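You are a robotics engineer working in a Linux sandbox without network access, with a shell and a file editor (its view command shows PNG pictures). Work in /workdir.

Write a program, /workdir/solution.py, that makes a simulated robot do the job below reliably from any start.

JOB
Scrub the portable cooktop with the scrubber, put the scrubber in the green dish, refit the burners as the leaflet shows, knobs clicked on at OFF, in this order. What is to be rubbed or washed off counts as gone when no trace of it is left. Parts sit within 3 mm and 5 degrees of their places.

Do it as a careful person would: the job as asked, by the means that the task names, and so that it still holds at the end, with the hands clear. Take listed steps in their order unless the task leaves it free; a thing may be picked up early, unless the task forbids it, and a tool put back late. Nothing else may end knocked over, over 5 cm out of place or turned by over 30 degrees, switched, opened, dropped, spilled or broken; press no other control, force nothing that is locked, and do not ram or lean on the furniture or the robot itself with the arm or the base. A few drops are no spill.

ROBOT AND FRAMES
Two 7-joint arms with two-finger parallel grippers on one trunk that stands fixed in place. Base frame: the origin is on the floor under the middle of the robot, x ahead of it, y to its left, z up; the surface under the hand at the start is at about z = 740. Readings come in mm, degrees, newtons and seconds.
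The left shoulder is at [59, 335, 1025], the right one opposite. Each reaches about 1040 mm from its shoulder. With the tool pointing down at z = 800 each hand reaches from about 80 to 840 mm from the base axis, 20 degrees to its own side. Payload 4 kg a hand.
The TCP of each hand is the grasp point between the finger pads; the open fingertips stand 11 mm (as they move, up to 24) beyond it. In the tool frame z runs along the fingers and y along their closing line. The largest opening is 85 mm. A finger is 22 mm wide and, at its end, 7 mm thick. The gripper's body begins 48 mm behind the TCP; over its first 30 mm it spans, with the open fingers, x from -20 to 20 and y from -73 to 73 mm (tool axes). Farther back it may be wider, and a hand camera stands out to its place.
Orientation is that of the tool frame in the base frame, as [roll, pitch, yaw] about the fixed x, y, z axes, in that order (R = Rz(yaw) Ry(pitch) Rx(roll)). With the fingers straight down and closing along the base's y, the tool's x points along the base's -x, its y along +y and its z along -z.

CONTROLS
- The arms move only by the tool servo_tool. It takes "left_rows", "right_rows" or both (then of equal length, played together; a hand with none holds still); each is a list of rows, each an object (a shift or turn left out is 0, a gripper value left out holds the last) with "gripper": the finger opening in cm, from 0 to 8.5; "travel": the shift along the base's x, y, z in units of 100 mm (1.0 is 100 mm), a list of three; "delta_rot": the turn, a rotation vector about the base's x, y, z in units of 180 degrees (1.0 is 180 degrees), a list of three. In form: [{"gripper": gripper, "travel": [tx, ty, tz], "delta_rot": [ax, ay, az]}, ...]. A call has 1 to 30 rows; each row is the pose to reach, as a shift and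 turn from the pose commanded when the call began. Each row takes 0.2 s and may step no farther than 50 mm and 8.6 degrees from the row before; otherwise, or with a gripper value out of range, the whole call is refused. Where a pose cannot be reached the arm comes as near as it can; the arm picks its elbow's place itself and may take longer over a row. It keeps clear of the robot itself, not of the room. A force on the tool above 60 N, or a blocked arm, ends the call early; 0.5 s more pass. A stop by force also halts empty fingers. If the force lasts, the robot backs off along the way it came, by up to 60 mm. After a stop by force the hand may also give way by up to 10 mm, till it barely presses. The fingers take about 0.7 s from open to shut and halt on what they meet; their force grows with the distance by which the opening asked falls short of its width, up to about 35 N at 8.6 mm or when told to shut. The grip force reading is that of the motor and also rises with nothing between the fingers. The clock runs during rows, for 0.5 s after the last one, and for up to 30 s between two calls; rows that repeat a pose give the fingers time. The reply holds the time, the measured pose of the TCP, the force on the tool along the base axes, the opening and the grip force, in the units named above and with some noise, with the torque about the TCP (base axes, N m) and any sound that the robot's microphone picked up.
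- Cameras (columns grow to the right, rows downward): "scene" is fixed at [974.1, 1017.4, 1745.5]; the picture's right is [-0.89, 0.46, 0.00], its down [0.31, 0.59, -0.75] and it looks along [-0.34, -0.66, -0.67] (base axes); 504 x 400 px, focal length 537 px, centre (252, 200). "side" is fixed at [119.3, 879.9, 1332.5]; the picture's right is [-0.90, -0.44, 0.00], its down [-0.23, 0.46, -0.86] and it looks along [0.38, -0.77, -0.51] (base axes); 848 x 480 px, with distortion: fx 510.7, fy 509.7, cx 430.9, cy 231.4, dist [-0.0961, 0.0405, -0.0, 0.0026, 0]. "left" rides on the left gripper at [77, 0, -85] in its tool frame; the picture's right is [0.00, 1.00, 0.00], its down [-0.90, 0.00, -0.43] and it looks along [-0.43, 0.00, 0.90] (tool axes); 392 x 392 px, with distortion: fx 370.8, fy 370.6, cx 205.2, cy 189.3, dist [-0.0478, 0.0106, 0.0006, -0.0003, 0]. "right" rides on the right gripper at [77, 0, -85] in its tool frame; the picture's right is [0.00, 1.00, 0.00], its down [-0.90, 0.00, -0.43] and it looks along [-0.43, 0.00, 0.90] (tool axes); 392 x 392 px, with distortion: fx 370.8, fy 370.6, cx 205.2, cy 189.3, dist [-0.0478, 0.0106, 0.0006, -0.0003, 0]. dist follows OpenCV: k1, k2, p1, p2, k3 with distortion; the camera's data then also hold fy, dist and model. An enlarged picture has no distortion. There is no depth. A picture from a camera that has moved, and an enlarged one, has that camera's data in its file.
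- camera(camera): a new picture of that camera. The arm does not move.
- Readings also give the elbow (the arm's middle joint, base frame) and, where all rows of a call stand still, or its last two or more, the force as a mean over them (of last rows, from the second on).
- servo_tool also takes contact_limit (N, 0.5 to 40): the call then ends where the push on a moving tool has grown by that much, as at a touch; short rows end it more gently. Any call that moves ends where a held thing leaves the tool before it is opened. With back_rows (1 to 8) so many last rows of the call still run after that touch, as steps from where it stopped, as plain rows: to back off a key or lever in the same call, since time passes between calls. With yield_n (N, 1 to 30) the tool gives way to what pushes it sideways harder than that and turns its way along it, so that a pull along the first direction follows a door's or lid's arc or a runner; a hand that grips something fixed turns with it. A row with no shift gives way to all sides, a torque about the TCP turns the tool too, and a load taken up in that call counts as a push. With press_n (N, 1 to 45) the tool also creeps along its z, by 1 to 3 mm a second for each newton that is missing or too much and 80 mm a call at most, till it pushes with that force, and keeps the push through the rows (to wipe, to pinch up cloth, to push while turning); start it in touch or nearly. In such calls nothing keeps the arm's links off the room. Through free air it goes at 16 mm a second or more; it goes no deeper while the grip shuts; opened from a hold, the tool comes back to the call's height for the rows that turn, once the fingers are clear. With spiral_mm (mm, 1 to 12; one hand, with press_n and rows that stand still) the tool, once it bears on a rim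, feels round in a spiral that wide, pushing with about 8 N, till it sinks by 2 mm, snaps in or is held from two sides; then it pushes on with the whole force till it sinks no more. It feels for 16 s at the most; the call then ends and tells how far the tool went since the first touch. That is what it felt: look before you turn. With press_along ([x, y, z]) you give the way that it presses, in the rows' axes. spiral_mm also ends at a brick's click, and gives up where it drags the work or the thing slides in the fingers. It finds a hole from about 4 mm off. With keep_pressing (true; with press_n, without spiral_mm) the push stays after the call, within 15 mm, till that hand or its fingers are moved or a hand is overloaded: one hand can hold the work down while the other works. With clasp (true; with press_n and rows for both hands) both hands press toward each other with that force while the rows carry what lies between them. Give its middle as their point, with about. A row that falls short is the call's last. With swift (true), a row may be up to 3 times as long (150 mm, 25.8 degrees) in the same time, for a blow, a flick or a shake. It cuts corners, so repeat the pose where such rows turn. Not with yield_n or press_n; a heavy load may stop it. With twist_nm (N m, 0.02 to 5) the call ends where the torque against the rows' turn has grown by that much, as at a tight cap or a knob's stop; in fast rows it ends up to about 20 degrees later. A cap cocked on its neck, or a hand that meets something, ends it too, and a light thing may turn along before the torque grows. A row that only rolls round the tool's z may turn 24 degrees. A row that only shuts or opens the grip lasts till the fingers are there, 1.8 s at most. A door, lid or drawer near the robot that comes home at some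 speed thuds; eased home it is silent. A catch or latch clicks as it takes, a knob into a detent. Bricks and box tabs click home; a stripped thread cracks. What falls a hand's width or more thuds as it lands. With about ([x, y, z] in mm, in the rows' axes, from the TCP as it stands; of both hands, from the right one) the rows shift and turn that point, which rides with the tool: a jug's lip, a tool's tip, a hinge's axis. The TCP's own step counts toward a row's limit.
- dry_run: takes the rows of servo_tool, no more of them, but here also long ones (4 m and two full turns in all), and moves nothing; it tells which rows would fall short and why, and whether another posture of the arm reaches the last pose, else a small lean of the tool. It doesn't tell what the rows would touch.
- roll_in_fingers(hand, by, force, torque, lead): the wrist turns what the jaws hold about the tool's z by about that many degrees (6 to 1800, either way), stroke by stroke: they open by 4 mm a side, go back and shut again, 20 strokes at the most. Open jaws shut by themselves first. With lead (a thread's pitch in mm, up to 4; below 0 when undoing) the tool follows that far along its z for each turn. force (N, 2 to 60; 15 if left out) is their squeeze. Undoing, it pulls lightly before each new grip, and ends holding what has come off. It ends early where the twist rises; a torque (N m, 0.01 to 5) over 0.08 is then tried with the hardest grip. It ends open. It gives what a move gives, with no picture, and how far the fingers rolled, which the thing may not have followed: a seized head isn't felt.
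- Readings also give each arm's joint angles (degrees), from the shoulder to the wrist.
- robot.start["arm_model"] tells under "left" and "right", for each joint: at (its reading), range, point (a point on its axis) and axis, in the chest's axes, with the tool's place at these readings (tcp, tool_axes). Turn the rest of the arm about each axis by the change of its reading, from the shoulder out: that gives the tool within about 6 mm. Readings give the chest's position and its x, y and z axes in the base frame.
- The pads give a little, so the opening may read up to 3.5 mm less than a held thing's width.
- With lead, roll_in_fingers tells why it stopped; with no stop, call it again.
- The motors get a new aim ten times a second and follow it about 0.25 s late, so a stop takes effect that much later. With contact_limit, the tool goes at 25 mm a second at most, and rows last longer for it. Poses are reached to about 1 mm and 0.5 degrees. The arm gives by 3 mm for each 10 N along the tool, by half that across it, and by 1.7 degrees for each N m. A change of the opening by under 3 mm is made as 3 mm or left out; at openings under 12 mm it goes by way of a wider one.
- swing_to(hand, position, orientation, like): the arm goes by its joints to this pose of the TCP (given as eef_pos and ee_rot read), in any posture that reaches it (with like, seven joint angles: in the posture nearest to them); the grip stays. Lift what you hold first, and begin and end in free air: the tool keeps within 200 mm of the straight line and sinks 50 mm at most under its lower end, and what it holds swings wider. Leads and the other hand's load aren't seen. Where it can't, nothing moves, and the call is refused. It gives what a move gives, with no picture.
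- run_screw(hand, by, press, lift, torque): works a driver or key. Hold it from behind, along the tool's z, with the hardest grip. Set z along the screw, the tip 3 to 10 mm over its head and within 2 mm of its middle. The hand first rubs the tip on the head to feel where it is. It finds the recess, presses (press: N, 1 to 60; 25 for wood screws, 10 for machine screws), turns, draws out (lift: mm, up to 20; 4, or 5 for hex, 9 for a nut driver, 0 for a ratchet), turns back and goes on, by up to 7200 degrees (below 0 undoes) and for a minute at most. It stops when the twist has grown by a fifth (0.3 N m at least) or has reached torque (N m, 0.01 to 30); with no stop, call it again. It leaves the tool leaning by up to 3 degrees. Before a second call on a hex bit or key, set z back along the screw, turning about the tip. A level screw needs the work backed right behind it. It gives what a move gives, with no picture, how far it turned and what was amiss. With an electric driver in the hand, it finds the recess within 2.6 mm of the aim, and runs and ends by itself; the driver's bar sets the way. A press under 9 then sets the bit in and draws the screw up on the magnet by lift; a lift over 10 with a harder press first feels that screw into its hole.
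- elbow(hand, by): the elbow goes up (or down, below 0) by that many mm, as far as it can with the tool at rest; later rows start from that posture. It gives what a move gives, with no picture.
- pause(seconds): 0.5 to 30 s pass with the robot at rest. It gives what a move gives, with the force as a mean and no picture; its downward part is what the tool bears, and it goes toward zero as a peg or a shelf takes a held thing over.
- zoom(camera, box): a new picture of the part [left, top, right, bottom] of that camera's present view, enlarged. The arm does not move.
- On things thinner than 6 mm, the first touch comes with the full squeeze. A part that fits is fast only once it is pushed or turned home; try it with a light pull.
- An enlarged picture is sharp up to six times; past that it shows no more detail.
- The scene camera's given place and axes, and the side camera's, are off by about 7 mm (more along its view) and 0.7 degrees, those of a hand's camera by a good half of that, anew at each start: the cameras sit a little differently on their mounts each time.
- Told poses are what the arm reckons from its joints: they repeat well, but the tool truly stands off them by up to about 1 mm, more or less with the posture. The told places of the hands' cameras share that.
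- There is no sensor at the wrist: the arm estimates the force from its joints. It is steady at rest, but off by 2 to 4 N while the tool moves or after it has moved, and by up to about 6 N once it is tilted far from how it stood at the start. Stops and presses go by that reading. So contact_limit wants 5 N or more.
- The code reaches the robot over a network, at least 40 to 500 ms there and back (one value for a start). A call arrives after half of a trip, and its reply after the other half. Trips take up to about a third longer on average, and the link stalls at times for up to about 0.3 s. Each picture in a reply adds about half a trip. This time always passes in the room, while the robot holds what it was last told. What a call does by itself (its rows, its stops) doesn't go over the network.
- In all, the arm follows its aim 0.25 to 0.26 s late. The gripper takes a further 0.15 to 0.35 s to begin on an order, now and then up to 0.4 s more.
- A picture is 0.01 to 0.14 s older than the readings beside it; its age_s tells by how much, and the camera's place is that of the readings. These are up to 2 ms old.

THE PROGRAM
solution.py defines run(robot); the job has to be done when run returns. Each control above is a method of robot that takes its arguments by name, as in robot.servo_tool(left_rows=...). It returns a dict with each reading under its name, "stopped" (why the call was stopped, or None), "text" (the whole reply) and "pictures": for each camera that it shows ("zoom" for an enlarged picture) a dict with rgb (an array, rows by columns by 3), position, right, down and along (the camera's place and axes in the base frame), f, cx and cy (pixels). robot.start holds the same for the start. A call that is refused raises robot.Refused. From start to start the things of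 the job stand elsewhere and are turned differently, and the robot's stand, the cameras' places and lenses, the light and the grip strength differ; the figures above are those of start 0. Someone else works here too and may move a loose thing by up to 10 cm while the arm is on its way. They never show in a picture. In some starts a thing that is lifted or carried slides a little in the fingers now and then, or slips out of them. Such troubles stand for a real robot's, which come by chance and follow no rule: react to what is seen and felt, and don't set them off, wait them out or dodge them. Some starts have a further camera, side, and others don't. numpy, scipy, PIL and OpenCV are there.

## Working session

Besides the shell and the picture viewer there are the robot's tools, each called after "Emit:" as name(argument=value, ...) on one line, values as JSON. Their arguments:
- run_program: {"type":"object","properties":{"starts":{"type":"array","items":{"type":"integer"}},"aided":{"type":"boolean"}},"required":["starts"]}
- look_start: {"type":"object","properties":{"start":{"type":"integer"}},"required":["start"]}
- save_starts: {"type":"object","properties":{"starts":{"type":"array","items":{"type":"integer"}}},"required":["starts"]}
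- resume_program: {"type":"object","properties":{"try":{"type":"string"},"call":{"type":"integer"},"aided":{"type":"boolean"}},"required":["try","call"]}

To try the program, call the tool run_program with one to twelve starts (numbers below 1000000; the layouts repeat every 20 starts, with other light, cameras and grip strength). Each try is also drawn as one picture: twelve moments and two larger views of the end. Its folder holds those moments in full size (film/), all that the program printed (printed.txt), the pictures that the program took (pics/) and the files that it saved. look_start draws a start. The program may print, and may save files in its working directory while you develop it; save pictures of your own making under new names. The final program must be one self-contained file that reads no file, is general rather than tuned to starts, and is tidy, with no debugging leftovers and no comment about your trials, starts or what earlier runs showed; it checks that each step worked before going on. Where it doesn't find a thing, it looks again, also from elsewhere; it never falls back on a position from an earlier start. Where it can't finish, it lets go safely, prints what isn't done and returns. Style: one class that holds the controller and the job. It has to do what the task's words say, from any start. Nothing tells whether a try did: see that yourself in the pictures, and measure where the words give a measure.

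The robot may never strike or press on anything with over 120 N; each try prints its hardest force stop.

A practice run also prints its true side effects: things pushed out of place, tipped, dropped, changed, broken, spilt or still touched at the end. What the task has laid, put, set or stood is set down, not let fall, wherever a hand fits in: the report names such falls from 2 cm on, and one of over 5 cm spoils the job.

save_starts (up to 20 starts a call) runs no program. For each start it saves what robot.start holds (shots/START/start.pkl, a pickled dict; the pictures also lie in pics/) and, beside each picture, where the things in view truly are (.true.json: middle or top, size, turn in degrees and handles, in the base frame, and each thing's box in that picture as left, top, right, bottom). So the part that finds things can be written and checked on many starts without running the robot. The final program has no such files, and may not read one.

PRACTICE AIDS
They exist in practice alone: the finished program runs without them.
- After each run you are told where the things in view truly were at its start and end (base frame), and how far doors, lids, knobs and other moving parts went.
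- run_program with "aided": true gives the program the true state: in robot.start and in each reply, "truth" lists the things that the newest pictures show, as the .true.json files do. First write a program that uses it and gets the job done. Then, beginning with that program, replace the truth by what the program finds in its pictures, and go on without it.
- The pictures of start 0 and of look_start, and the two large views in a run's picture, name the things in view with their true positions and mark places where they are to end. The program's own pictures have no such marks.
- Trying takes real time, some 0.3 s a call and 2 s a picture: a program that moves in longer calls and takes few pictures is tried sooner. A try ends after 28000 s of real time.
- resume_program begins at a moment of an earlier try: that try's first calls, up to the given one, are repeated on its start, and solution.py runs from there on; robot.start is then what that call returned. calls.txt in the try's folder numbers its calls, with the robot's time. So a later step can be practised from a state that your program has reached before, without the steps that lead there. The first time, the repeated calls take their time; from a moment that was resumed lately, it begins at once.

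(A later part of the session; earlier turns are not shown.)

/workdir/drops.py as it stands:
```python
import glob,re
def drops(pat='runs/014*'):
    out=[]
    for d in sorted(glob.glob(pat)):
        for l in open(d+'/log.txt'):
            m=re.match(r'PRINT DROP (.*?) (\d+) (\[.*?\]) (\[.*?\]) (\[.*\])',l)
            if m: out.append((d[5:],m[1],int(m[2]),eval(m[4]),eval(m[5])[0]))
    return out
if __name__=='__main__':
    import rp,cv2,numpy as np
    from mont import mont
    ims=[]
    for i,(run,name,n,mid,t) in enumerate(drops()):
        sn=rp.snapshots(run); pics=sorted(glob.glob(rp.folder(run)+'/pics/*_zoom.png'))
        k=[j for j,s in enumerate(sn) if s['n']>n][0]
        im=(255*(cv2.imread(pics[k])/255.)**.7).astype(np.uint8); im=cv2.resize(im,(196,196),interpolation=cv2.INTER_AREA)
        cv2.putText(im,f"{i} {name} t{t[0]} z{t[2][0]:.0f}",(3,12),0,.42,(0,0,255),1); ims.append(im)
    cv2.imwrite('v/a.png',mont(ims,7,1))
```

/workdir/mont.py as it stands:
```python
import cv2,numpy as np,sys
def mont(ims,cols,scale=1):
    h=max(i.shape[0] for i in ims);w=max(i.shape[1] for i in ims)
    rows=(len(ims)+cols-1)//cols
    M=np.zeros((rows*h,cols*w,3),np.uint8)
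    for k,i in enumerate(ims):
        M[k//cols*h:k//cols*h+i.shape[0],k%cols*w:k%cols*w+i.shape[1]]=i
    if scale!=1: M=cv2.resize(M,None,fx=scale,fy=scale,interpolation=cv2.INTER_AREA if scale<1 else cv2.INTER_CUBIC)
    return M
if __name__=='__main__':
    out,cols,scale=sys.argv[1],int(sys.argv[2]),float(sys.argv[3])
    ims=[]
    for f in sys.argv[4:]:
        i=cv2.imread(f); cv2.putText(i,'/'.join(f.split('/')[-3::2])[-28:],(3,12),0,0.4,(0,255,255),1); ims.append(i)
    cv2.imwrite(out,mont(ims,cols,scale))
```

View /workdir/v/b.png

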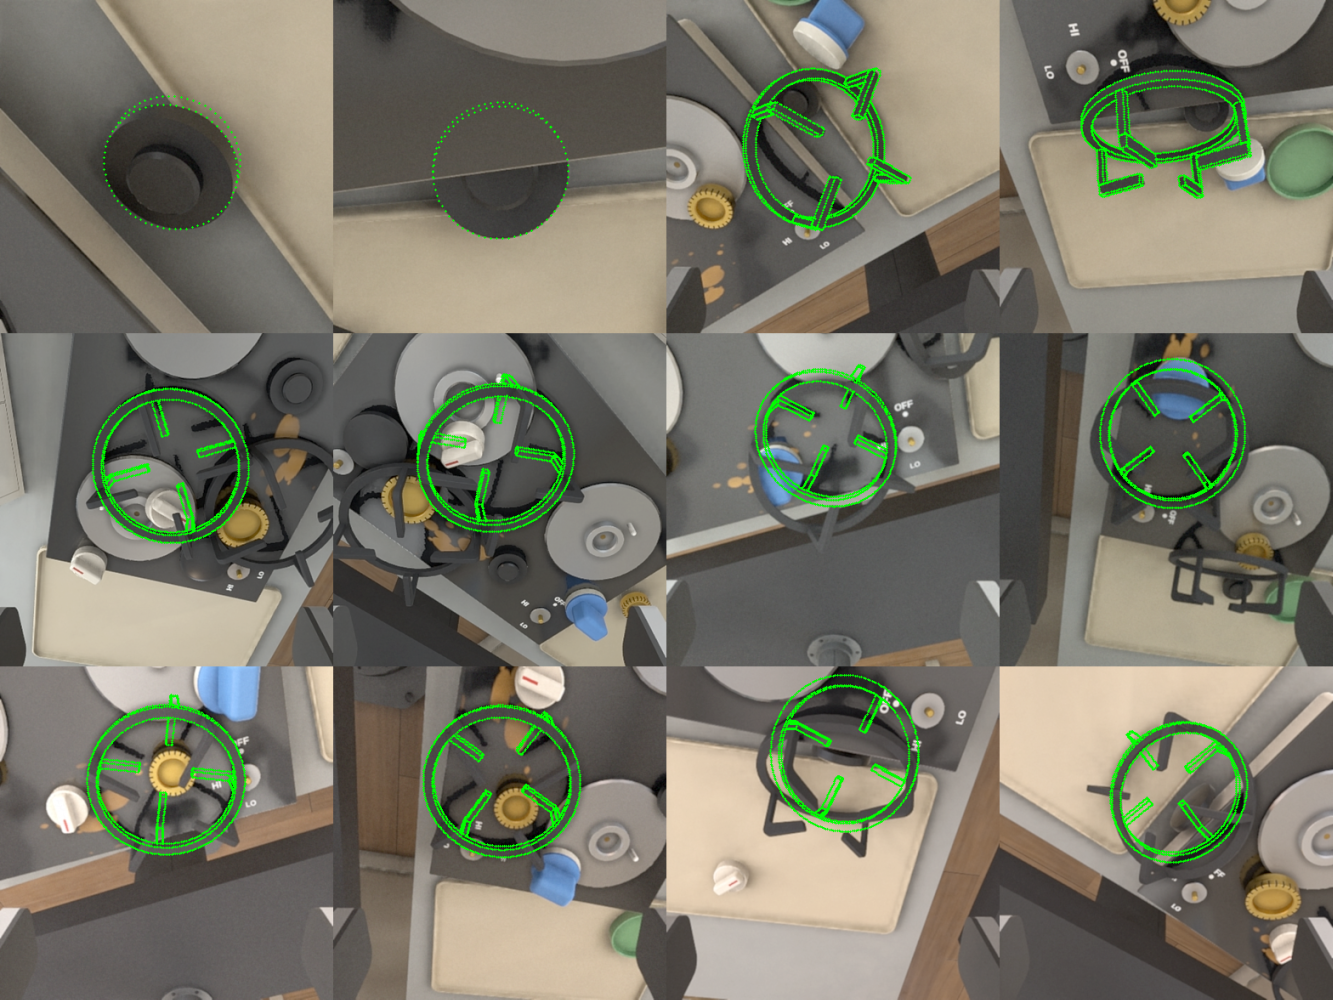

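```bash
cd /workdir && ls && wc -l main.py dev.py b1.py drops.py && cat build.sh && cat dev.py
```

```text
a1.py
a2.py
a3.py
a4.py
a5.py
b1.py
base.py
build.sh
dev.py
drops.py
e1.py
e2.py
e3.py
e4.py
e5.py
ed.py
geo.py
lg.sh
m1.py
m2.py
m3.py
main.py
main_v1.py
main_v2.py
meas.py
mont.py
o1.py
off.py
pics
pr.sh
rp.py
runs
shots
shp.py
solution.py
start0
sv.py
t1.py
t2.py
t3.py
t4.py
t5.py
t6.py
t7.py
t8.py
tab.py
v
vis.py
x1.py
  959 main.py
   53 dev.py
   32 b1.py
   18 drops.py
 1062 total
#!/bin/bash
cd /workdir; cat main.py dev.py > solution.py; python -c "import ast;ast.parse(open('solution.py').read())"


# ---- development wrapper (not part of the final program)
import pickle as _pk, sys as _sys, time as _time
_LOG = []
def _six(P): return [round(float(v), 1) for v in np.r_[P[:3, 3], Rotation.from_matrix(P[:3, :3]).as_euler('xyz', degrees=True)]]
def _log(*a): _LOG.append(' '.join(str(x) for x in a))
class _Rec:
    def __init__(s, robot): s.r = robot; s.start = robot.start; s.Refused = robot.Refused; s.calls = []
    def __getattr__(s, name):
        def call(**kw):
            try: r = getattr(s.r, name)(**kw)
            except s.Refused as e:
                s.calls.append((name, kw, str(e))); _log(f'#{len(s.calls)}', name, 'REFUSED', e); raise
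            c = dict(r); c['pictures'] = {k: {a: b for a, b in p.items() if a != 'rgb'} for k, p in r.get('pictures', {}).items()}
            s.calls.append((name, kw, c))
            who = '<'.join(_sys._getframe(i).f_code.co_name for i in range(2, 5))
            if name in ('servo_tool', 'swing_to'):
                h = kw.get('hand') or ('left' if 'left_rows' in kw else 'right')
                extra = [l[:150] for l in r['text'].split('\n') if not l.startswith(('t:', 'left_', 'right_', 'chest', 'left joints', 'right joints'))]
                _log(f'#{len(s.calls)}', r['t'], who, h[0], len(kw.get(h + '_rows', [])), r[h + '_eef_pos'], r[h + '_ee_rot'], 'F', r[h + '_contact_force'], 'w', r[h + '_width'], 'q', [int(q) for q in r[h + '_joint angles']], extra or '')
            elif name == 'zoom': _log(f'#{len(s.calls)} zoom', who, kw['box'])
            return r
        return call
def _wrap(name, show):
    f = getattr(CooktopJob, name)
    def g(self, *a, **k):
        r = f(self, *a, **k); show(self, a, r); return r
    setattr(CooktopJob, name, g)
def _fit(s, a, r):
    who = [_sys._getframe(i).f_code.co_name for i in range(2, 5)]
    if 'scan' not in who: _log('    fit', who[0], who[1], _six(r.pose), 'd', _six(inv(a[2][0]) @ r.pose), 'match', round(float(r.match), 2))
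_wrap('fit', _fit)
_wrap('scan', lambda s, a, r: _log('    loose', [(t.name, *np.round(t.pose[:3, 3]).astype(int).tolist(), int(heading(t.pose)), round(float(t.score), 2)) for t in s.loose]))
_wrap('calibrate', lambda s, a, r: _log('    CAL', a[0], _six(inv(MOUNT) @ s.mount[a[0]]), _six(s.cooktop), np.round(s.white[a[0]])))
_wrap('lower', lambda s, a, r: _log('    LOWER', s.held.name, round(float(r), 1), np.round(difference(s.tool(s.held.hand) @ s.held.grip, a[0]), 1).tolist()))
_wrap('stains', lambda s, a, r: _log('    STAINS', len(r), (r.min(0), r.max(0)) if len(r) else ''))
import copy as _copy
_SNAP = []
_dev = CooktopJob.develop
def _develop(self, view, picture, width):
    _SNAP.append(dict(n=len(self.robot.calls), who=_sys._getframe(2).f_code.co_name + '<' + _sys._getframe(3).f_code.co_name, view=_copy.deepcopy(vars(view)), width=width,
                      picture={k: v for k, v in picture.items() if k != 'rgb'}, state=_copy.deepcopy({k: v for k, v in vars(self).items() if k not in ('robot', 'reading')})))
    return _dev(self, view, picture, width)
CooktopJob.develop = _develop
_print = print
def print(*a): _log("PRINT", *a); (a[0] != "DROP") and _print(*a)
def run(robot):
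    rec = _Rec(robot)
    try: CooktopJob(rec).run()
    finally:
        st = dict(robot.start); st['pictures'] = {k: {a: b for a, b in p.items() if a != 'rgb'} for k, p in st['pictures'].items()}
        _pk.dump(_SNAP, open('snap.pkl', 'wb')); _pk.dump((st, rec.calls), open('rec.pkl', 'wb')); open('log.txt', 'w').write('\n'.join(_LOG) + '\n')
```

```bash
cd /workdir && sed -n 1,520p main.py
```

```text
"""Scrub a portable cooktop, put the scrubber in its dish and refit the burners.

Things are spotted by colour and roundness in the hand cameras' pictures, and then measured by
fitting the edges of a simple solid model. Lengths are in mm, angles in degrees, and poses are
4 x 4 matrices in the base frame. A part's origin is the middle of its foot. The cooktop's origin
is on the glass midway between the burners, with x pointing away from the knobs.
"""
from itertools import permutations, product
from types import SimpleNamespace as Record

import cv2
import numpy as np
from numpy.linalg import inv, norm
from scipy.ndimage import binary_dilation, median_filter
from scipy.optimize import least_squares
from scipy.spatial.transform import Rotation


# ---------------------------------------------------------------- poses and solids

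def frame(position=(0, 0, 0), yaw=0., pitch=0., roll=0.):
    pose = np.eye(4)
    pose[:3, :3] = Rotation.from_euler('xyz', [roll, pitch, yaw], degrees=True).as_matrix()
    pose[:3, 3] = position
    return pose


def nudges(changes):
    """One pose for each row of (shift, rotation vector)."""
    changes = np.atleast_2d(changes)
    poses = np.tile(np.eye(4), (len(changes), 1, 1))
    poses[:, :3, :3] = Rotation.from_rotvec(changes[:, 3:], degrees=True).as_matrix()
    poses[:, :3, 3] = changes[:, :3]
    return poses


def difference(pose, origin):
    """Shift and rotation vector from origin to pose, along the base's axes."""
    turn = Rotation.from_matrix(pose[:3, :3] @ origin[:3, :3].T)
    return np.r_[pose[:3, 3] - origin[:3, 3], turn.as_rotvec(degrees=True)]


def transform(pose, points):
    return np.asarray(points, float) @ pose[:3, :3].T + pose[:3, 3]


def raised(pose, height):
    return frame((0, 0, height)) @ pose


def heading(pose):
    return np.degrees(np.arctan2(-pose[0, 1], pose[1, 1]))


def apart(pose, other):
    return norm(pose[:2, 3] - other[:2, 3])


def wrap(angle, period=360.):
    return (angle + period / 2) % period - period / 2


def turned(pose, period):
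    return [pose @ frame(yaw=angle) for angle in range(0, 360, period)]


def solid(outline, half=None, at=(0, 0), turn=0.):
    """A convex anticlockwise (x, z) outline, drawn out to y = +-half, or else spun about z."""
    return np.array(outline, float), half, frame((*at, 0), turn)


def block(x0, x1, z0, z1, half=None, at=(0, 0), turn=0.):
    return solid([(x0, z0), (x1, z0), (x1, z1), (x0, z1)], half, at, turn)


def disc(radius, z0, z1, at=(0, 0)):
    return block(-radius, radius, z0, z1, None, at)


def placed(solids, pose):
    return [(outline, half, pose @ own) for outline, half, own in solids]


def distance(solids, points):
    """Roughly how far each point is from the nearest solid; below 0 inside."""
    least = np.full(len(points), 1e3)
    for outline, half, pose in solids:
        x, y, z = ((points - pose[:3, 3]) @ pose[:3, :3]).T
        sides = np.roll(outline, -1, 0) - outline
        normals = sides[:, ::-1] * (1, -1) / norm(sides, axis=1)[:, None]
        gap = (normals @ [x if half else np.hypot(x, y), z] - (normals * outline).sum(1)[:, None]).max(0)
        if half:
            beside = abs(y) - half
            gap = np.where((gap > 0) & (beside > 0), np.hypot(gap, beside), np.maximum(gap, beside))
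        least = np.minimum(least, gap)
    return least


def edges(solids, spacing):
    """Points along the solids' edges, and the edges' directions there."""
    pieces = []
    for outline, half, pose in solids:
        if half:
            front, back = (np.insert(outline, 1, y, axis=1) for y in (-half, half))
            lines = [*zip(front, back), *zip(front, np.roll(front, 1, 0)), *zip(back, np.roll(back, 1, 0))]
            chains = [np.linspace(a, b, 1 + int(norm(b - a) / spacing + .5)) for a, b in lines]
        else:
            chains = []
            for radius, z in outline[outline[:, 0] > 0]:
                angles = np.linspace(0, 2 * np.pi, max(21, int(6.3 * radius / spacing)))
                chains.append(np.c_[radius * np.cos(angles), radius * np.sin(angles), z + 0 * angles])
        pieces += [transform(pose, np.stack([chain[:-1], chain[1:]], 1)) for chain in chains]
    ends = np.concatenate(pieces)
    along = ends[:, 1] - ends[:, 0]
    return np.stack([ends[:, 0] + along / 2, along / norm(along, axis=1)[:, None]])


# ---------------------------------------------------------------- the robot and the things

SIDE = {'left': 1, 'right': -1}
SHOULDER = {hand: np.array([59., 335 * side, 1025]) for hand, side in SIDE.items()}
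UPPER_ARM, FOREARM, WRIST = 421., 314., 309.5
DOWN = frame(pitch=180)
CAMERA_TILT = 25.5
MOUNT = frame((77, 0, -85), pitch=-CAMERA_TILT) @ frame(yaw=90)
PICTURE, OPEN = 392, 85.
TABLE, GLASS = 742., 803.
TRAVEL = GLASS + 70
CELL, CORNER, EXTENT = 2., np.array([100., -750.]), np.array([850., 1650.])


def fingertip(width):
    """How far the fingertips stand beyond the TCP."""
    return np.sqrt(56.7 ** 2 - (width / 2 - 5.5) ** 2) - 32


def fingers(width):
    y, z = width / 2, fingertip(width)
    return [part for turn in (90, -90) for part in (
        block(y, y + 7, z - 38, z, 11, turn=turn),
        solid([(y + 7, z - 45), (y + 22, z - 45), (y + 13, z - 16), (y + 7, z - 16)], 13, turn=turn),
        solid([(y + 4, z - 62), (y + 38, z - 62), (y + 18, z - 38), (y + 4, z - 38)], 16, turn=turn))]


def gripper(width):
    body = [block(-22, 22, -100, -48, 63 + width / 8), block(40, 100, -125, -72, 25), disc(48, -180, -100),
            disc(55, -WRIST, -240)]
    return fingers(width) + body


def head(r, spigot):
    return [solid([(r - 7, 8), (r, 8), (r, 22), (r - 6, 22), (r - 7, 21)]), disc(r - 7, 8, 15), disc(spigot, 0, 8)]


def cap(r, spigot):
    return [disc(r, 6, 13.5), disc(spigot, 0, 6)]


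def burner(r, bore):
    return [solid([(-62.5, 0), (62.5, 0), (62.5, 3.5), (60.7, 6), (-60.7, 6), (-62.5, 3.5)]), disc(2.9, 6, 6.3),
            solid([(bore, 6), (r, 6), (r - .2, 15.9), (bore + 1.5, 15.9), (bore, 14.5)])]


def kind(shape, colour, radius, height, waist, width, tip, period=15, offset=0., hole=0.):
    """A kind of thing. It shows its radius (and hole) at the height waist and looks the same every period
    degrees. The jaws close to width, with their tips at the height tip and offset from its middle."""
    grip = inv(frame((-offset, 0, tip + fingertip(width))) @ DOWN)
    return Record(shape=shape, colour=colour, radius=radius, height=height, waist=waist, width=width,
                  grip=grip, period=period, hole=hole)


SUPPORT = [block(63.8, 72.2, 0, 7.4)] + [part for turn in range(0, 360, 90) for part in (
    block(27.5, 71, 43.5, 53.5, 3, turn=turn), block(66, 72, 7.4, 43.5, 3, turn=turn))]
KNOB = [solid([(-19, 0), (19, 0), (19, 13), (17.5, 14.5), (-17.5, 14.5), (-19, 13)]),
        solid([(-17.5, 14.5), (17.5, 14.5), (17.5, 25.5), (16, 27.5), (-16, 27.5), (-17.5, 25.5)], 5.8),
        block(3, 15.7, 27.5, 27.7, 1.3), disc(3.5, -.1, 0)]
SCRUBBER = [disc(25, 0, 8.5), disc(25, 8.5, 12),
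            solid([(-20, 12), (20, 12), (20, 42), (17, 45), (-17, 45), (-20, 42)], 10.8)]
KINDS = {
    'large head': kind(head(26, 15), 'gold', 26, 22, 17, 52, 9.5),
    'small head': kind(head(20, 11), 'gold', 20, 22, 17, 40, 9.5),
    'large cap': kind(cap(28, 17), 'black', 28, 16, 11, 56, 6),
    'small cap': kind(cap(22, 11), 'black', 22, 16, 11, 44, 6),
    'support': kind(SUPPORT, 'black', 72, 54, 4, 6, 36, period=90, offset=44, hole=64),
    'knob': kind(KNOB, 'white', 19, 28, 11, 12, 16.5, period=360),
    'scrubber': kind(SCRUBBER, 'blue', 25, 45, 14, 22, 16, period=180),
    'dish': kind([block(39, 42, 0, 15.6)], 'green', 42, 16, 12, 84, 5),
}
STEM = [disc(13, 0, 2.5), disc(3, 2.5, 12.3), disc(2.2, .2, .3, at=(25, 0))]
SITES = {
    'large burner': (burner(26, 16.1), frame((0, 100, 0))),
    'small burner': (burner(20, 12.1), frame((0, -100, 0))),
    'large stem': (STEM, frame((-130.5, 145, 0))),
    'small stem': (STEM, frame((-130.5, -145, 0))),
}
COOKTOP = [block(-171, 86, -4, 0, 189)] + [part for shape, pose in SITES.values() for part in placed(shape, pose)]
COOKTOP_BODY = [block(-173, 88, -63, 0, 191)]
IGNITERS = [disc(2.5, 6, 23.5, at=(35, 93)), disc(2.5, 6, 23.5, at=(29, -106))]
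LEAFLET = [solid([(-96, 0), (96, 0), (55, 265)], 210)]
FRONT = [(-150, -60, 0), (-90, 60, 0)]
DISH_FLOOR = 5.

# The leaflet's order: each part, its site and its seat there. Prongs lie on the diagonals; knobs point at OFF.
ASSEMBLY = [
    ('small head', 'small burner', frame((0, 0, 8))), ('large head', 'large burner', frame((0, 0, 8))),
    ('large cap', 'large burner', frame((0, 0, 24))), ('small cap', 'small burner', frame((0, 0, 24))),
    ('support', 'small burner', frame(yaw=45)), ('support', 'large burner', frame(yaw=45)),
    ('knob', 'large stem', frame((0, 0, 3))), ('knob', 'small stem', frame((0, 0, 3))),
]


class CooktopJob:
    """The controller and the job. A step that goes wrong raises RuntimeError and is tried again."""

    def __init__(self, robot):
        self.robot = robot
        self.reading = robot.start
        self.aim = {hand: self.tool(hand) for hand in SIDE}
        self.mount = {hand: MOUNT for hand in SIDE}
        self.white = {hand: np.ones(3) for hand in SIDE}
        self.busy = set(SIDE)
        self.cooktop = None
        self.leaflet = []
        self.loose = []
        self.fitted = []
        self.held = None
        self.soiled = None
        self.lost = None

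    # ------------------------------------------------------------ moving

    def tool(self, hand):
        roll, pitch, yaw = self.reading[f'{hand}_ee_rot']
        return frame(self.reading[f'{hand}_eef_pos'], yaw, pitch, roll)

    def width(self, hand):
        return self.reading[f'{hand}_width']

    def play(self, hand, poses, width=None, **guards):
        """Run the tool through the poses. False if it was stopped or fell short."""
        for first in range(0, len(poses), 20):
            rows = []
            for pose in poses[first:first + 20]:
                change = difference(pose, poses[first - 1] if first else self.aim[hand])
                rows.append({'travel': (change[:3] / 100).tolist(), 'delta_rot': (change[3:] / 180).tolist()})
                if width is not None:
                    rows[-1]['gripper'] = float(width) / 10
            self.reading = self.robot.servo_tool(**{f'{hand}_rows': rows}, **guards)
            through = not self.reading['stopped'] and 'out of reach' not in self.reading['text']
            if not through:
                break
        # Rows count from the commanded pose, which a stop or a press shifts: follow the readings
        # at once where they are far from it, and slowly where they only scatter about it.
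        error = difference(self.tool(hand), pose)
        error *= np.where(abs(error) > (1.5, 1.5, 1.5, .8, .8, .8), 1, .2)
        self.aim[hand] = nudges(np.r_[0, 0, 0, error[3:]])[0] @ pose
        self.aim[hand][:3, 3] = pose[:3, 3] + error[:3]
        return through

    @staticmethod
    def roll(hand, pose):
        """About where the wrist's last joint stands at this pose."""
        x, y, _ = transform(pose, (0, 0, -WRIST)) - SHOULDER[hand]
        return wrap(180 + np.degrees(np.arctan2(y, x)) - heading(pose))

    def line(self, hand, start, goal, step):
        """Poses along the straight way, turning the way round that the wrist allows."""
        turn = wrap(heading(goal) - heading(start))
        turn += 360 * round((self.roll(hand, start) - self.roll(hand, goal) - turn) / 360)
        if abs(turn) > 340:
            turn = wrap(turn)
        tilt = difference(frame(yaw=-turn) @ goal, start)[3:]
        count = int(max(norm(goal[:3, 3] - start[:3, 3]) / step, np.hypot(turn, norm(tilt)) / 8)) + 1
        poses = []
        for share in np.arange(1, count + 1) / count:
            poses.append(frame(yaw=turn * share) @ nudges(np.r_[0, 0, 0, tilt * share])[0] @ start)
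            poses[-1][:3, 3] = start[:3, 3] + share * (goal[:3, 3] - start[:3, 3])
        return poses

    def move(self, hand, goal, step=40., **options):
        return self.play(hand, self.line(hand, self.aim[hand], goal, step), **options)

    def rise(self, hand, height):
        self.move(hand, raised(self.aim[hand], height), step=20)

    def jaws(self, hand, width):
        self.play(hand, [self.aim[hand]], width)

    def route(self, hand, goal, width):
        """The way up, across and down to the goal, bent towards the robot where the leaflet is near."""
        start = self.aim[hand]
        shape = gripper(max(width, self.width(hand)))
        if self.held:
            shape += placed(self.bulk(self.held.name), self.held.grip)
        points = edges(shape, 25)[0]
        level = TRAVEL + max(pose[2, 3] - transform(pose, points)[:, 2].min() for pose in (start, goal))
        first, last = (raised(pose, max(0, level - pose[2, 3])) for pose in (start, goal))
        ways = []
        for back, lift in ((0, 0), (60, 0), (0, 60), (120, 0), (60, 60), (0, 120), (120, 120)):
            corners = [start, first, *(frame((-back, 0, lift)) @ pose for pose in (first, last)), last, goal]
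            poses = [pose for a, b in zip(corners, corners[1:]) if not np.allclose(a, b)
                     for pose in self.line(hand, a, b, 40)] or [goal]
            gaps = [distance(self.leaflet, transform(pose, points)).min() for pose in poses]
            cost = sum(max(0, 20 - gap) ** 2 + self.strain(hand, pose) for gap, pose in zip(gaps, poses))
            ways.append((cost + 30 * len(poses), poses))
        return min(ways, key=lambda way: way[0])[1]

    def travel(self, hand, goal, width=None):
        """Go to a pose in free air, with the other arm out of the way and this one's shoulder not wound up."""
        for other in list(self.busy):
            shoulder = self.reading[f'{other}_joint angles'][:3]
            if other != hand or max(map(abs, shoulder)) > 100 or shoulder[1] < 0:
                self.park(other)
        self.busy.add(hand)
        through = self.play(hand, self.route(hand, goal, width or 0), width)
        self.check_hold()
        if not through:
            raise RuntimeError(f'the {hand} arm did not get to where it was sent')

    def park(self, hand):
        """Take the arm aside, into its plain elbow-up posture."""
        pose = frame((500, 420 * SIDE[hand] + 40, 1080), 90 * SIDE[hand]) @ DOWN
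        if self.cooktop is not None:
            self.play(hand, self.route(hand, pose, 0))
        try:
            self.reading = self.robot.swing_to(hand=hand, position=pose[:3, 3].tolist(), like=[0, 20, 0, 80, 0, 80, 90],
                                               orientation=[180, 0, -90 * SIDE[hand]])
            self.aim[hand] = self.tool(hand) if self.reading['stopped'] else pose
        except self.robot.Refused:
            self.move(hand, pose)
        self.busy.discard(hand)

    def strain(self, hand, pose):
        """A cost that grows as the pose nears the limits of the arm's reach and joints."""
        x, y, z = transform(pose, (0, 0, -WRIST)) - SHOULDER[hand]
        span = norm([x, y, z])
        s = np.clip(span, 150, 734)
        slope = np.arctan2(z, np.hypot(x, y))
        upper = slope + np.arccos((UPPER_ARM ** 2 + s ** 2 - FOREARM ** 2) / (2 * UPPER_ARM * s))
        fore = slope - np.arccos((FOREARM ** 2 + s ** 2 - UPPER_ARM ** 2) / (2 * FOREARM * s))
        forearm = np.r_[np.cos(fore) * np.array([x, y]) / np.hypot(x, y), np.sin(fore)]
        bend = np.degrees(np.arccos(forearm @ pose[:3, 2]))
        excess = (span - 700, 280 - span, 2 * (bend - 100), abs(self.roll(hand, pose)) - 135,
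                  2 * (np.degrees(upper) - 74))
        return sum(max(0, e) ** 2 for e in excess) + (self.roll(hand, pose) / 45) ** 2

    @staticmethod
    def bulk(name):
        return [disc(KINDS[name].radius, 0, KINDS[name].height)]

    def load(self, tool):
        """The solids of the held part, with the tool at this pose."""
        return placed(KINDS[self.held.name].shape, tool @ self.held.grip)

    def obstacles(self, but=None):
        things = [part for thing in self.loose + self.fitted if thing is not but
                  for part in placed(self.bulk(thing.name), thing.pose)]
        bench_ends = [block(0, 1200, 0, 2000, 50, at=(0, self.cooktop[1, 3] + y)) for y in (-720, 800)]
        return things + placed(COOKTOP_BODY + IGNITERS, self.cooktop) + self.leaflet + bench_ends

    def cost(self, hand, pose, width, obstacles):
        """How awkward it is to work at this pose: strain there and above it, and want of room."""
        points = transform(pose, edges(gripper(width), 7)[0])
        crowding = sum(max(0, 15 - distance([obstacle], points).min()) ** 2 for obstacle in obstacles)
        return self.strain(hand, pose) + self.strain(hand, raised(pose, max(0, TRAVEL + 70 - pose[2, 3]))) + 5 * crowding

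    # ------------------------------------------------------------ pictures

    @staticmethod
    def project(view, points):
        local = (points - view.pose[:3, 3]) @ view.pose[:3, :3]
        return view.focal * local[..., :2] / np.maximum(local[..., 2:], 1) + view.centre

    @staticmethod
    def sample(image, pixels):
        rows = np.ascontiguousarray(pixels, np.float32).reshape(-1, pixels.shape[-2], 2)
        return cv2.remap(image, rows, None, cv2.INTER_LINEAR).reshape(pixels.shape[:-1] + image.shape[2:])

    def cover(self, view, solids, grow):
        """The pixels that the solids cover."""
        mask = np.zeros(view.image.shape[:2], np.uint8)
        for part in solids:
            pixels = np.clip(self.project(view, edges([part], 2.)[0]), -4e3, 4e3)
            cv2.fillConvexPoly(mask, cv2.convexHull(pixels.astype(np.int32)), 1)
        return cv2.dilate(mask, np.ones((2 * grow + 1, 2 * grow + 1), np.uint8))

    def look(self, hand, solids=None):
        """A picture of the hand's camera, taken at rest and enlarged to the solids if any are given."""
        self.reading = self.robot.pause(seconds=.5)
        view = Record(hand=hand, tool=self.tool(hand), pose=self.tool(hand) @ self.mount[hand])
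        box = np.array([0, 0, PICTURE, PICTURE])
        if solids:
            lens = self.robot.start['pictures'].get(hand) or dict(f=371, cx=205, cy=189)
            view.focal, view.centre = lens['f'], np.array([lens['cx'], lens['cy']])
            pixels = self.project(view, edges(solids, 10.)[0])
            half = np.clip(np.ptp(pixels, axis=0).max() / 2 + 25, 33, PICTURE / 2)
            middle = np.clip((pixels.min(0) + pixels.max(0)) / 2, half, PICTURE - half)
            box = np.r_[middle - half, middle + half]
        picture = self.robot.zoom(camera=hand, box=[int(side) for side in box])['pictures']['zoom']
        return self.develop(view, picture, self.width(hand))

    def develop(self, view, picture, width):
        """Add to the view its picture, the pixels free of the fingers and of their load, and edge directions."""
        view.focal, view.centre = picture['f'], np.array([picture['cx'], picture['cy']]) - .5
        view.image = cv2.GaussianBlur(np.asarray(picture['rgb'], np.float32), (0, 0), 1.)
        view.free = 1. - self.cover(view, placed(fingers(width), view.tool), int(view.focal / 90)).astype(np.float32)
        view.free[:3] = view.free[-3:] = view.free[:, :3] = view.free[:, -3:] = 0
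        view.beyond = view.free
        if self.held:
            view.beyond = view.free * (1 - self.cover(view, self.load(view.tool), 10))
        gy, gx = np.gradient(view.image, axis=(0, 1))
        energy = (gx * gx + gy * gy).mean(2) + 2.5 ** 2
        view.grain = np.dstack([(gx * gx - gy * gy).mean(2), 2 * (gx * gy).mean(2)]) * (view.free / energy)[..., None]
        return view

    def look_at(self, hand, point, reach=540., solids=None, yaws=range(0, 360, 30), slants=(0, 9, 18)):
        """A picture of a point from about this far above it, with the wrist where it is easiest for the arm."""
        rig = frame(pitch=CAMERA_TILT - (15 if self.held else 8)) @ DOWN @ frame(-MOUNT[:3, 3])
        obstacles = [] if self.cooktop is None else self.obstacles()
        options = []
        for yaw, slant, nearer in product(yaws, slants, (0, .1, .2)):
            pose = frame(point, yaw, -slant) @ raised(rig, reach * (1 - nearer))
            turn = self.roll(hand, pose) - self.roll(hand, self.aim[hand])
            options.append((self.cost(hand, pose, OPEN, obstacles) + 400 * nearer + 2 * slant + abs(turn) / 5, pose))
        self.travel(hand, min(options, key=lambda option: option[0])[1], None if self.held else OPEN)
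        return self.look(hand, solids)

    def tones(self, view):
        """Lightness, warmth and greenness of each pixel, free of the camera's colour cast."""
        white = self.white[view.hand]
        r, g, b = np.log(view.image * white.mean() / white + 4).astype(np.float32).transpose(2, 0, 1)
        return Record(light=b - np.percentile(b[view.free > 0], 70), warm=r - b, green=g - (r + b) / 2, red=r - g)

    # ------------------------------------------------------------ fitting edges

    def visible(self, view, outline, solids, pose, others):
        """Those of the solids' edge points that neither they, the fingers nor the others hide."""
        outline = outline[:, self.sample(view.free, self.project(view, transform(pose, outline[0]))) > .99]
        points = transform(pose, outline[0])
        rays = view.pose[:3, 3] - points
        steps = np.r_[1, 2, 3.5:170:2.5]
        along = (points[:, None] + steps[:, None] * (rays / norm(rays, axis=1)[:, None])[:, None]).reshape(-1, 3)
        blocked = (distance(placed(solids, pose), along) < -.2) | (distance(others, along) < 1.5)
        return outline[:, ~blocked.reshape(-1, len(steps)).any(1)]

    def trace(self, view, poses, outline):
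        """Pixels and normals of the edge points for each of the poses."""
        points, tangents = np.einsum('hij,knj->khni', poses[:, :3, :3], outline)
        points = points + poses[:, None, :3, 3]
        pixels = self.project(view, points)
        along = self.project(view, points + .1 * tangents) - pixels
        return pixels, along[..., ::-1] * (1, -1) / (norm(along, axis=-1, keepdims=True) + 1e-9)

    def fit(self, views, solids, guesses, span, others=(), keep=4, fineness=25):
        """The pose at which the solids' edges best match the pictures, and its match from 0 to 1.

        It is sought within span (x, y, z, roll, pitch, yaw in the solids' own axes) of the guesses."""
        span = np.array(span, float)
        size = abs(edges(solids, 10.)[0][:, :2]).max()
        scale = views[0].focal / norm(guesses[0][:3, 3] - views[0].pose[:3, 3])
        step = max(min(size / fineness, span[:3].max() / 2.9), 1.5 / scale)
        steps = [step] * 3 + [max(3, np.degrees(step / size) * 1.5)] * 3
        grid = nudges(list(product(*(np.arange(-(s // d), s // d + 1) * d for s, d in zip(span, steps)))))
        grains = [cv2.GaussianBlur(view.grain, (0, 0), step * scale * .6) for view in views]
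        coarse, fine = edges(solids, min(size / 8, 12)), edges(solids, min(size / 16, 8))
        starts = []
        for guess in guesses:
            scores = np.zeros(len(grid))
            for view, grain in zip(views, grains):
                outline = self.visible(view, coarse, solids, guess, others)
                if outline.shape[1] >= 12:
                    pixels, normals = self.trace(view, guess @ grid, outline)
                    x, y = np.moveaxis(normals, -1, 0)
                    scores += (self.sample(grain, pixels) * np.stack([x * x - y * y, 2 * x * y], -1)).sum(-1).mean(1)
            starts += [(scores[i], guess @ grid[i]) for i in np.argsort(-scores)[:3 if len(guesses) < 9 else 1]]
        fits = []
        reaches = np.geomspace(1.5 * step * scale, max(1.5, .35 * scale), 6)
        for _, pose in sorted(starts, key=lambda start: -start[0])[:keep]:
            sights = [(view, self.visible(view, fine, solids, pose, others)) for view in views]
            sights = [(view, outline) for view, outline in sights if outline.shape[1] >= 20]
            if sights:
                fits.append(self.refine(sights, pose, span, reaches))
        return max(fits, key=lambda found: (found.weight - .35).sum(), default=Record(pose=guesses[0], match=0.))

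    def nearest_edges(self, view, outline, pose, reach):
        """For each edge point: the pixel and normal of the picture's edge within reach, how far off and how
        sure that is, and how the point's pixel shifts along the normal with the pose."""
        pixels, normals = self.trace(view, pose @ nudges(np.r_[np.zeros((1, 6)), np.eye(6) * .01]), outline)
        slopes = ((pixels[1:] - pixels[0]) * normals[0]).sum(-1).T / .01
        offsets = np.arange(-int(4 * reach) - 4, int(4 * reach) + 5) / 2
        profile = self.sample(view.image, pixels[0][:, None] + offsets[:, None] * normals[0][:, None])
        contrast = norm(profile[:, 2:] - profile[:, :-2], axis=2) / 3 ** .5
        before, here, after = contrast[:, :-2], contrast[:, 1:-1], contrast[:, 2:]
        peak = (here >= before) & (here > after)
        place = offsets[2:-2] + peak * (after - before) / np.maximum(4 * (2 * here - before - after), 1e-6)
        merit = peak * here ** 2 / (here ** 2 + 3. ** 2) * np.exp(-.5 * (place / reach) ** 2)
        chosen = np.arange(len(merit)), merit.argmax(1)
        return outline[0], pixels[0] + place[chosen][:, None] * normals[0], normals[0], place[chosen], merit[chosen], slopes

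    def refine(self, sights, pose, span, reaches):
        """Draw the edge points to the pictures' nearest edges, seeking within ever fewer pixels."""
        for reach in reaches:
            points, pixels, normals, error, weight, slopes = map(np.concatenate, zip(*(
                self.nearest_edges(view, outline, pose, reach) for view, outline in sights)))
            damping = np.diag((2 * reach / (span + 1e-6)) ** 2)
            pose = pose @ nudges(np.linalg.solve(slopes.T * weight @ slopes + damping, slopes.T @ (weight * error)))[0]
        return Record(pose=pose, match=weight.mean(), points=points, pixels=pixels, normals=normals, weight=weight)

    # ------------------------------------------------------------ finding things

    def overhead(self, view, image, z):
        """An image of the view, laid onto a level grid whose rows run along x and columns along y."""
        xs, ys = (corner + CELL * np.arange(extent // CELL) for corner, extent in zip(CORNER, EXTENT))
        return self.sample(image, self.project(view, np.stack(np.broadcast_arrays(xs[:, None], ys, float(z)), -1)))

    @staticmethod
    def roundness(grid, radius):
        """For each cell, the share of the circle about it on which the grid's values fall outwards."""
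        slopes = np.gradient(cv2.GaussianBlur(grid, (0, 0), .7))
        steepness = np.sqrt(slopes[0] ** 2 + slopes[1] ** 2 + .06 ** 2)
```

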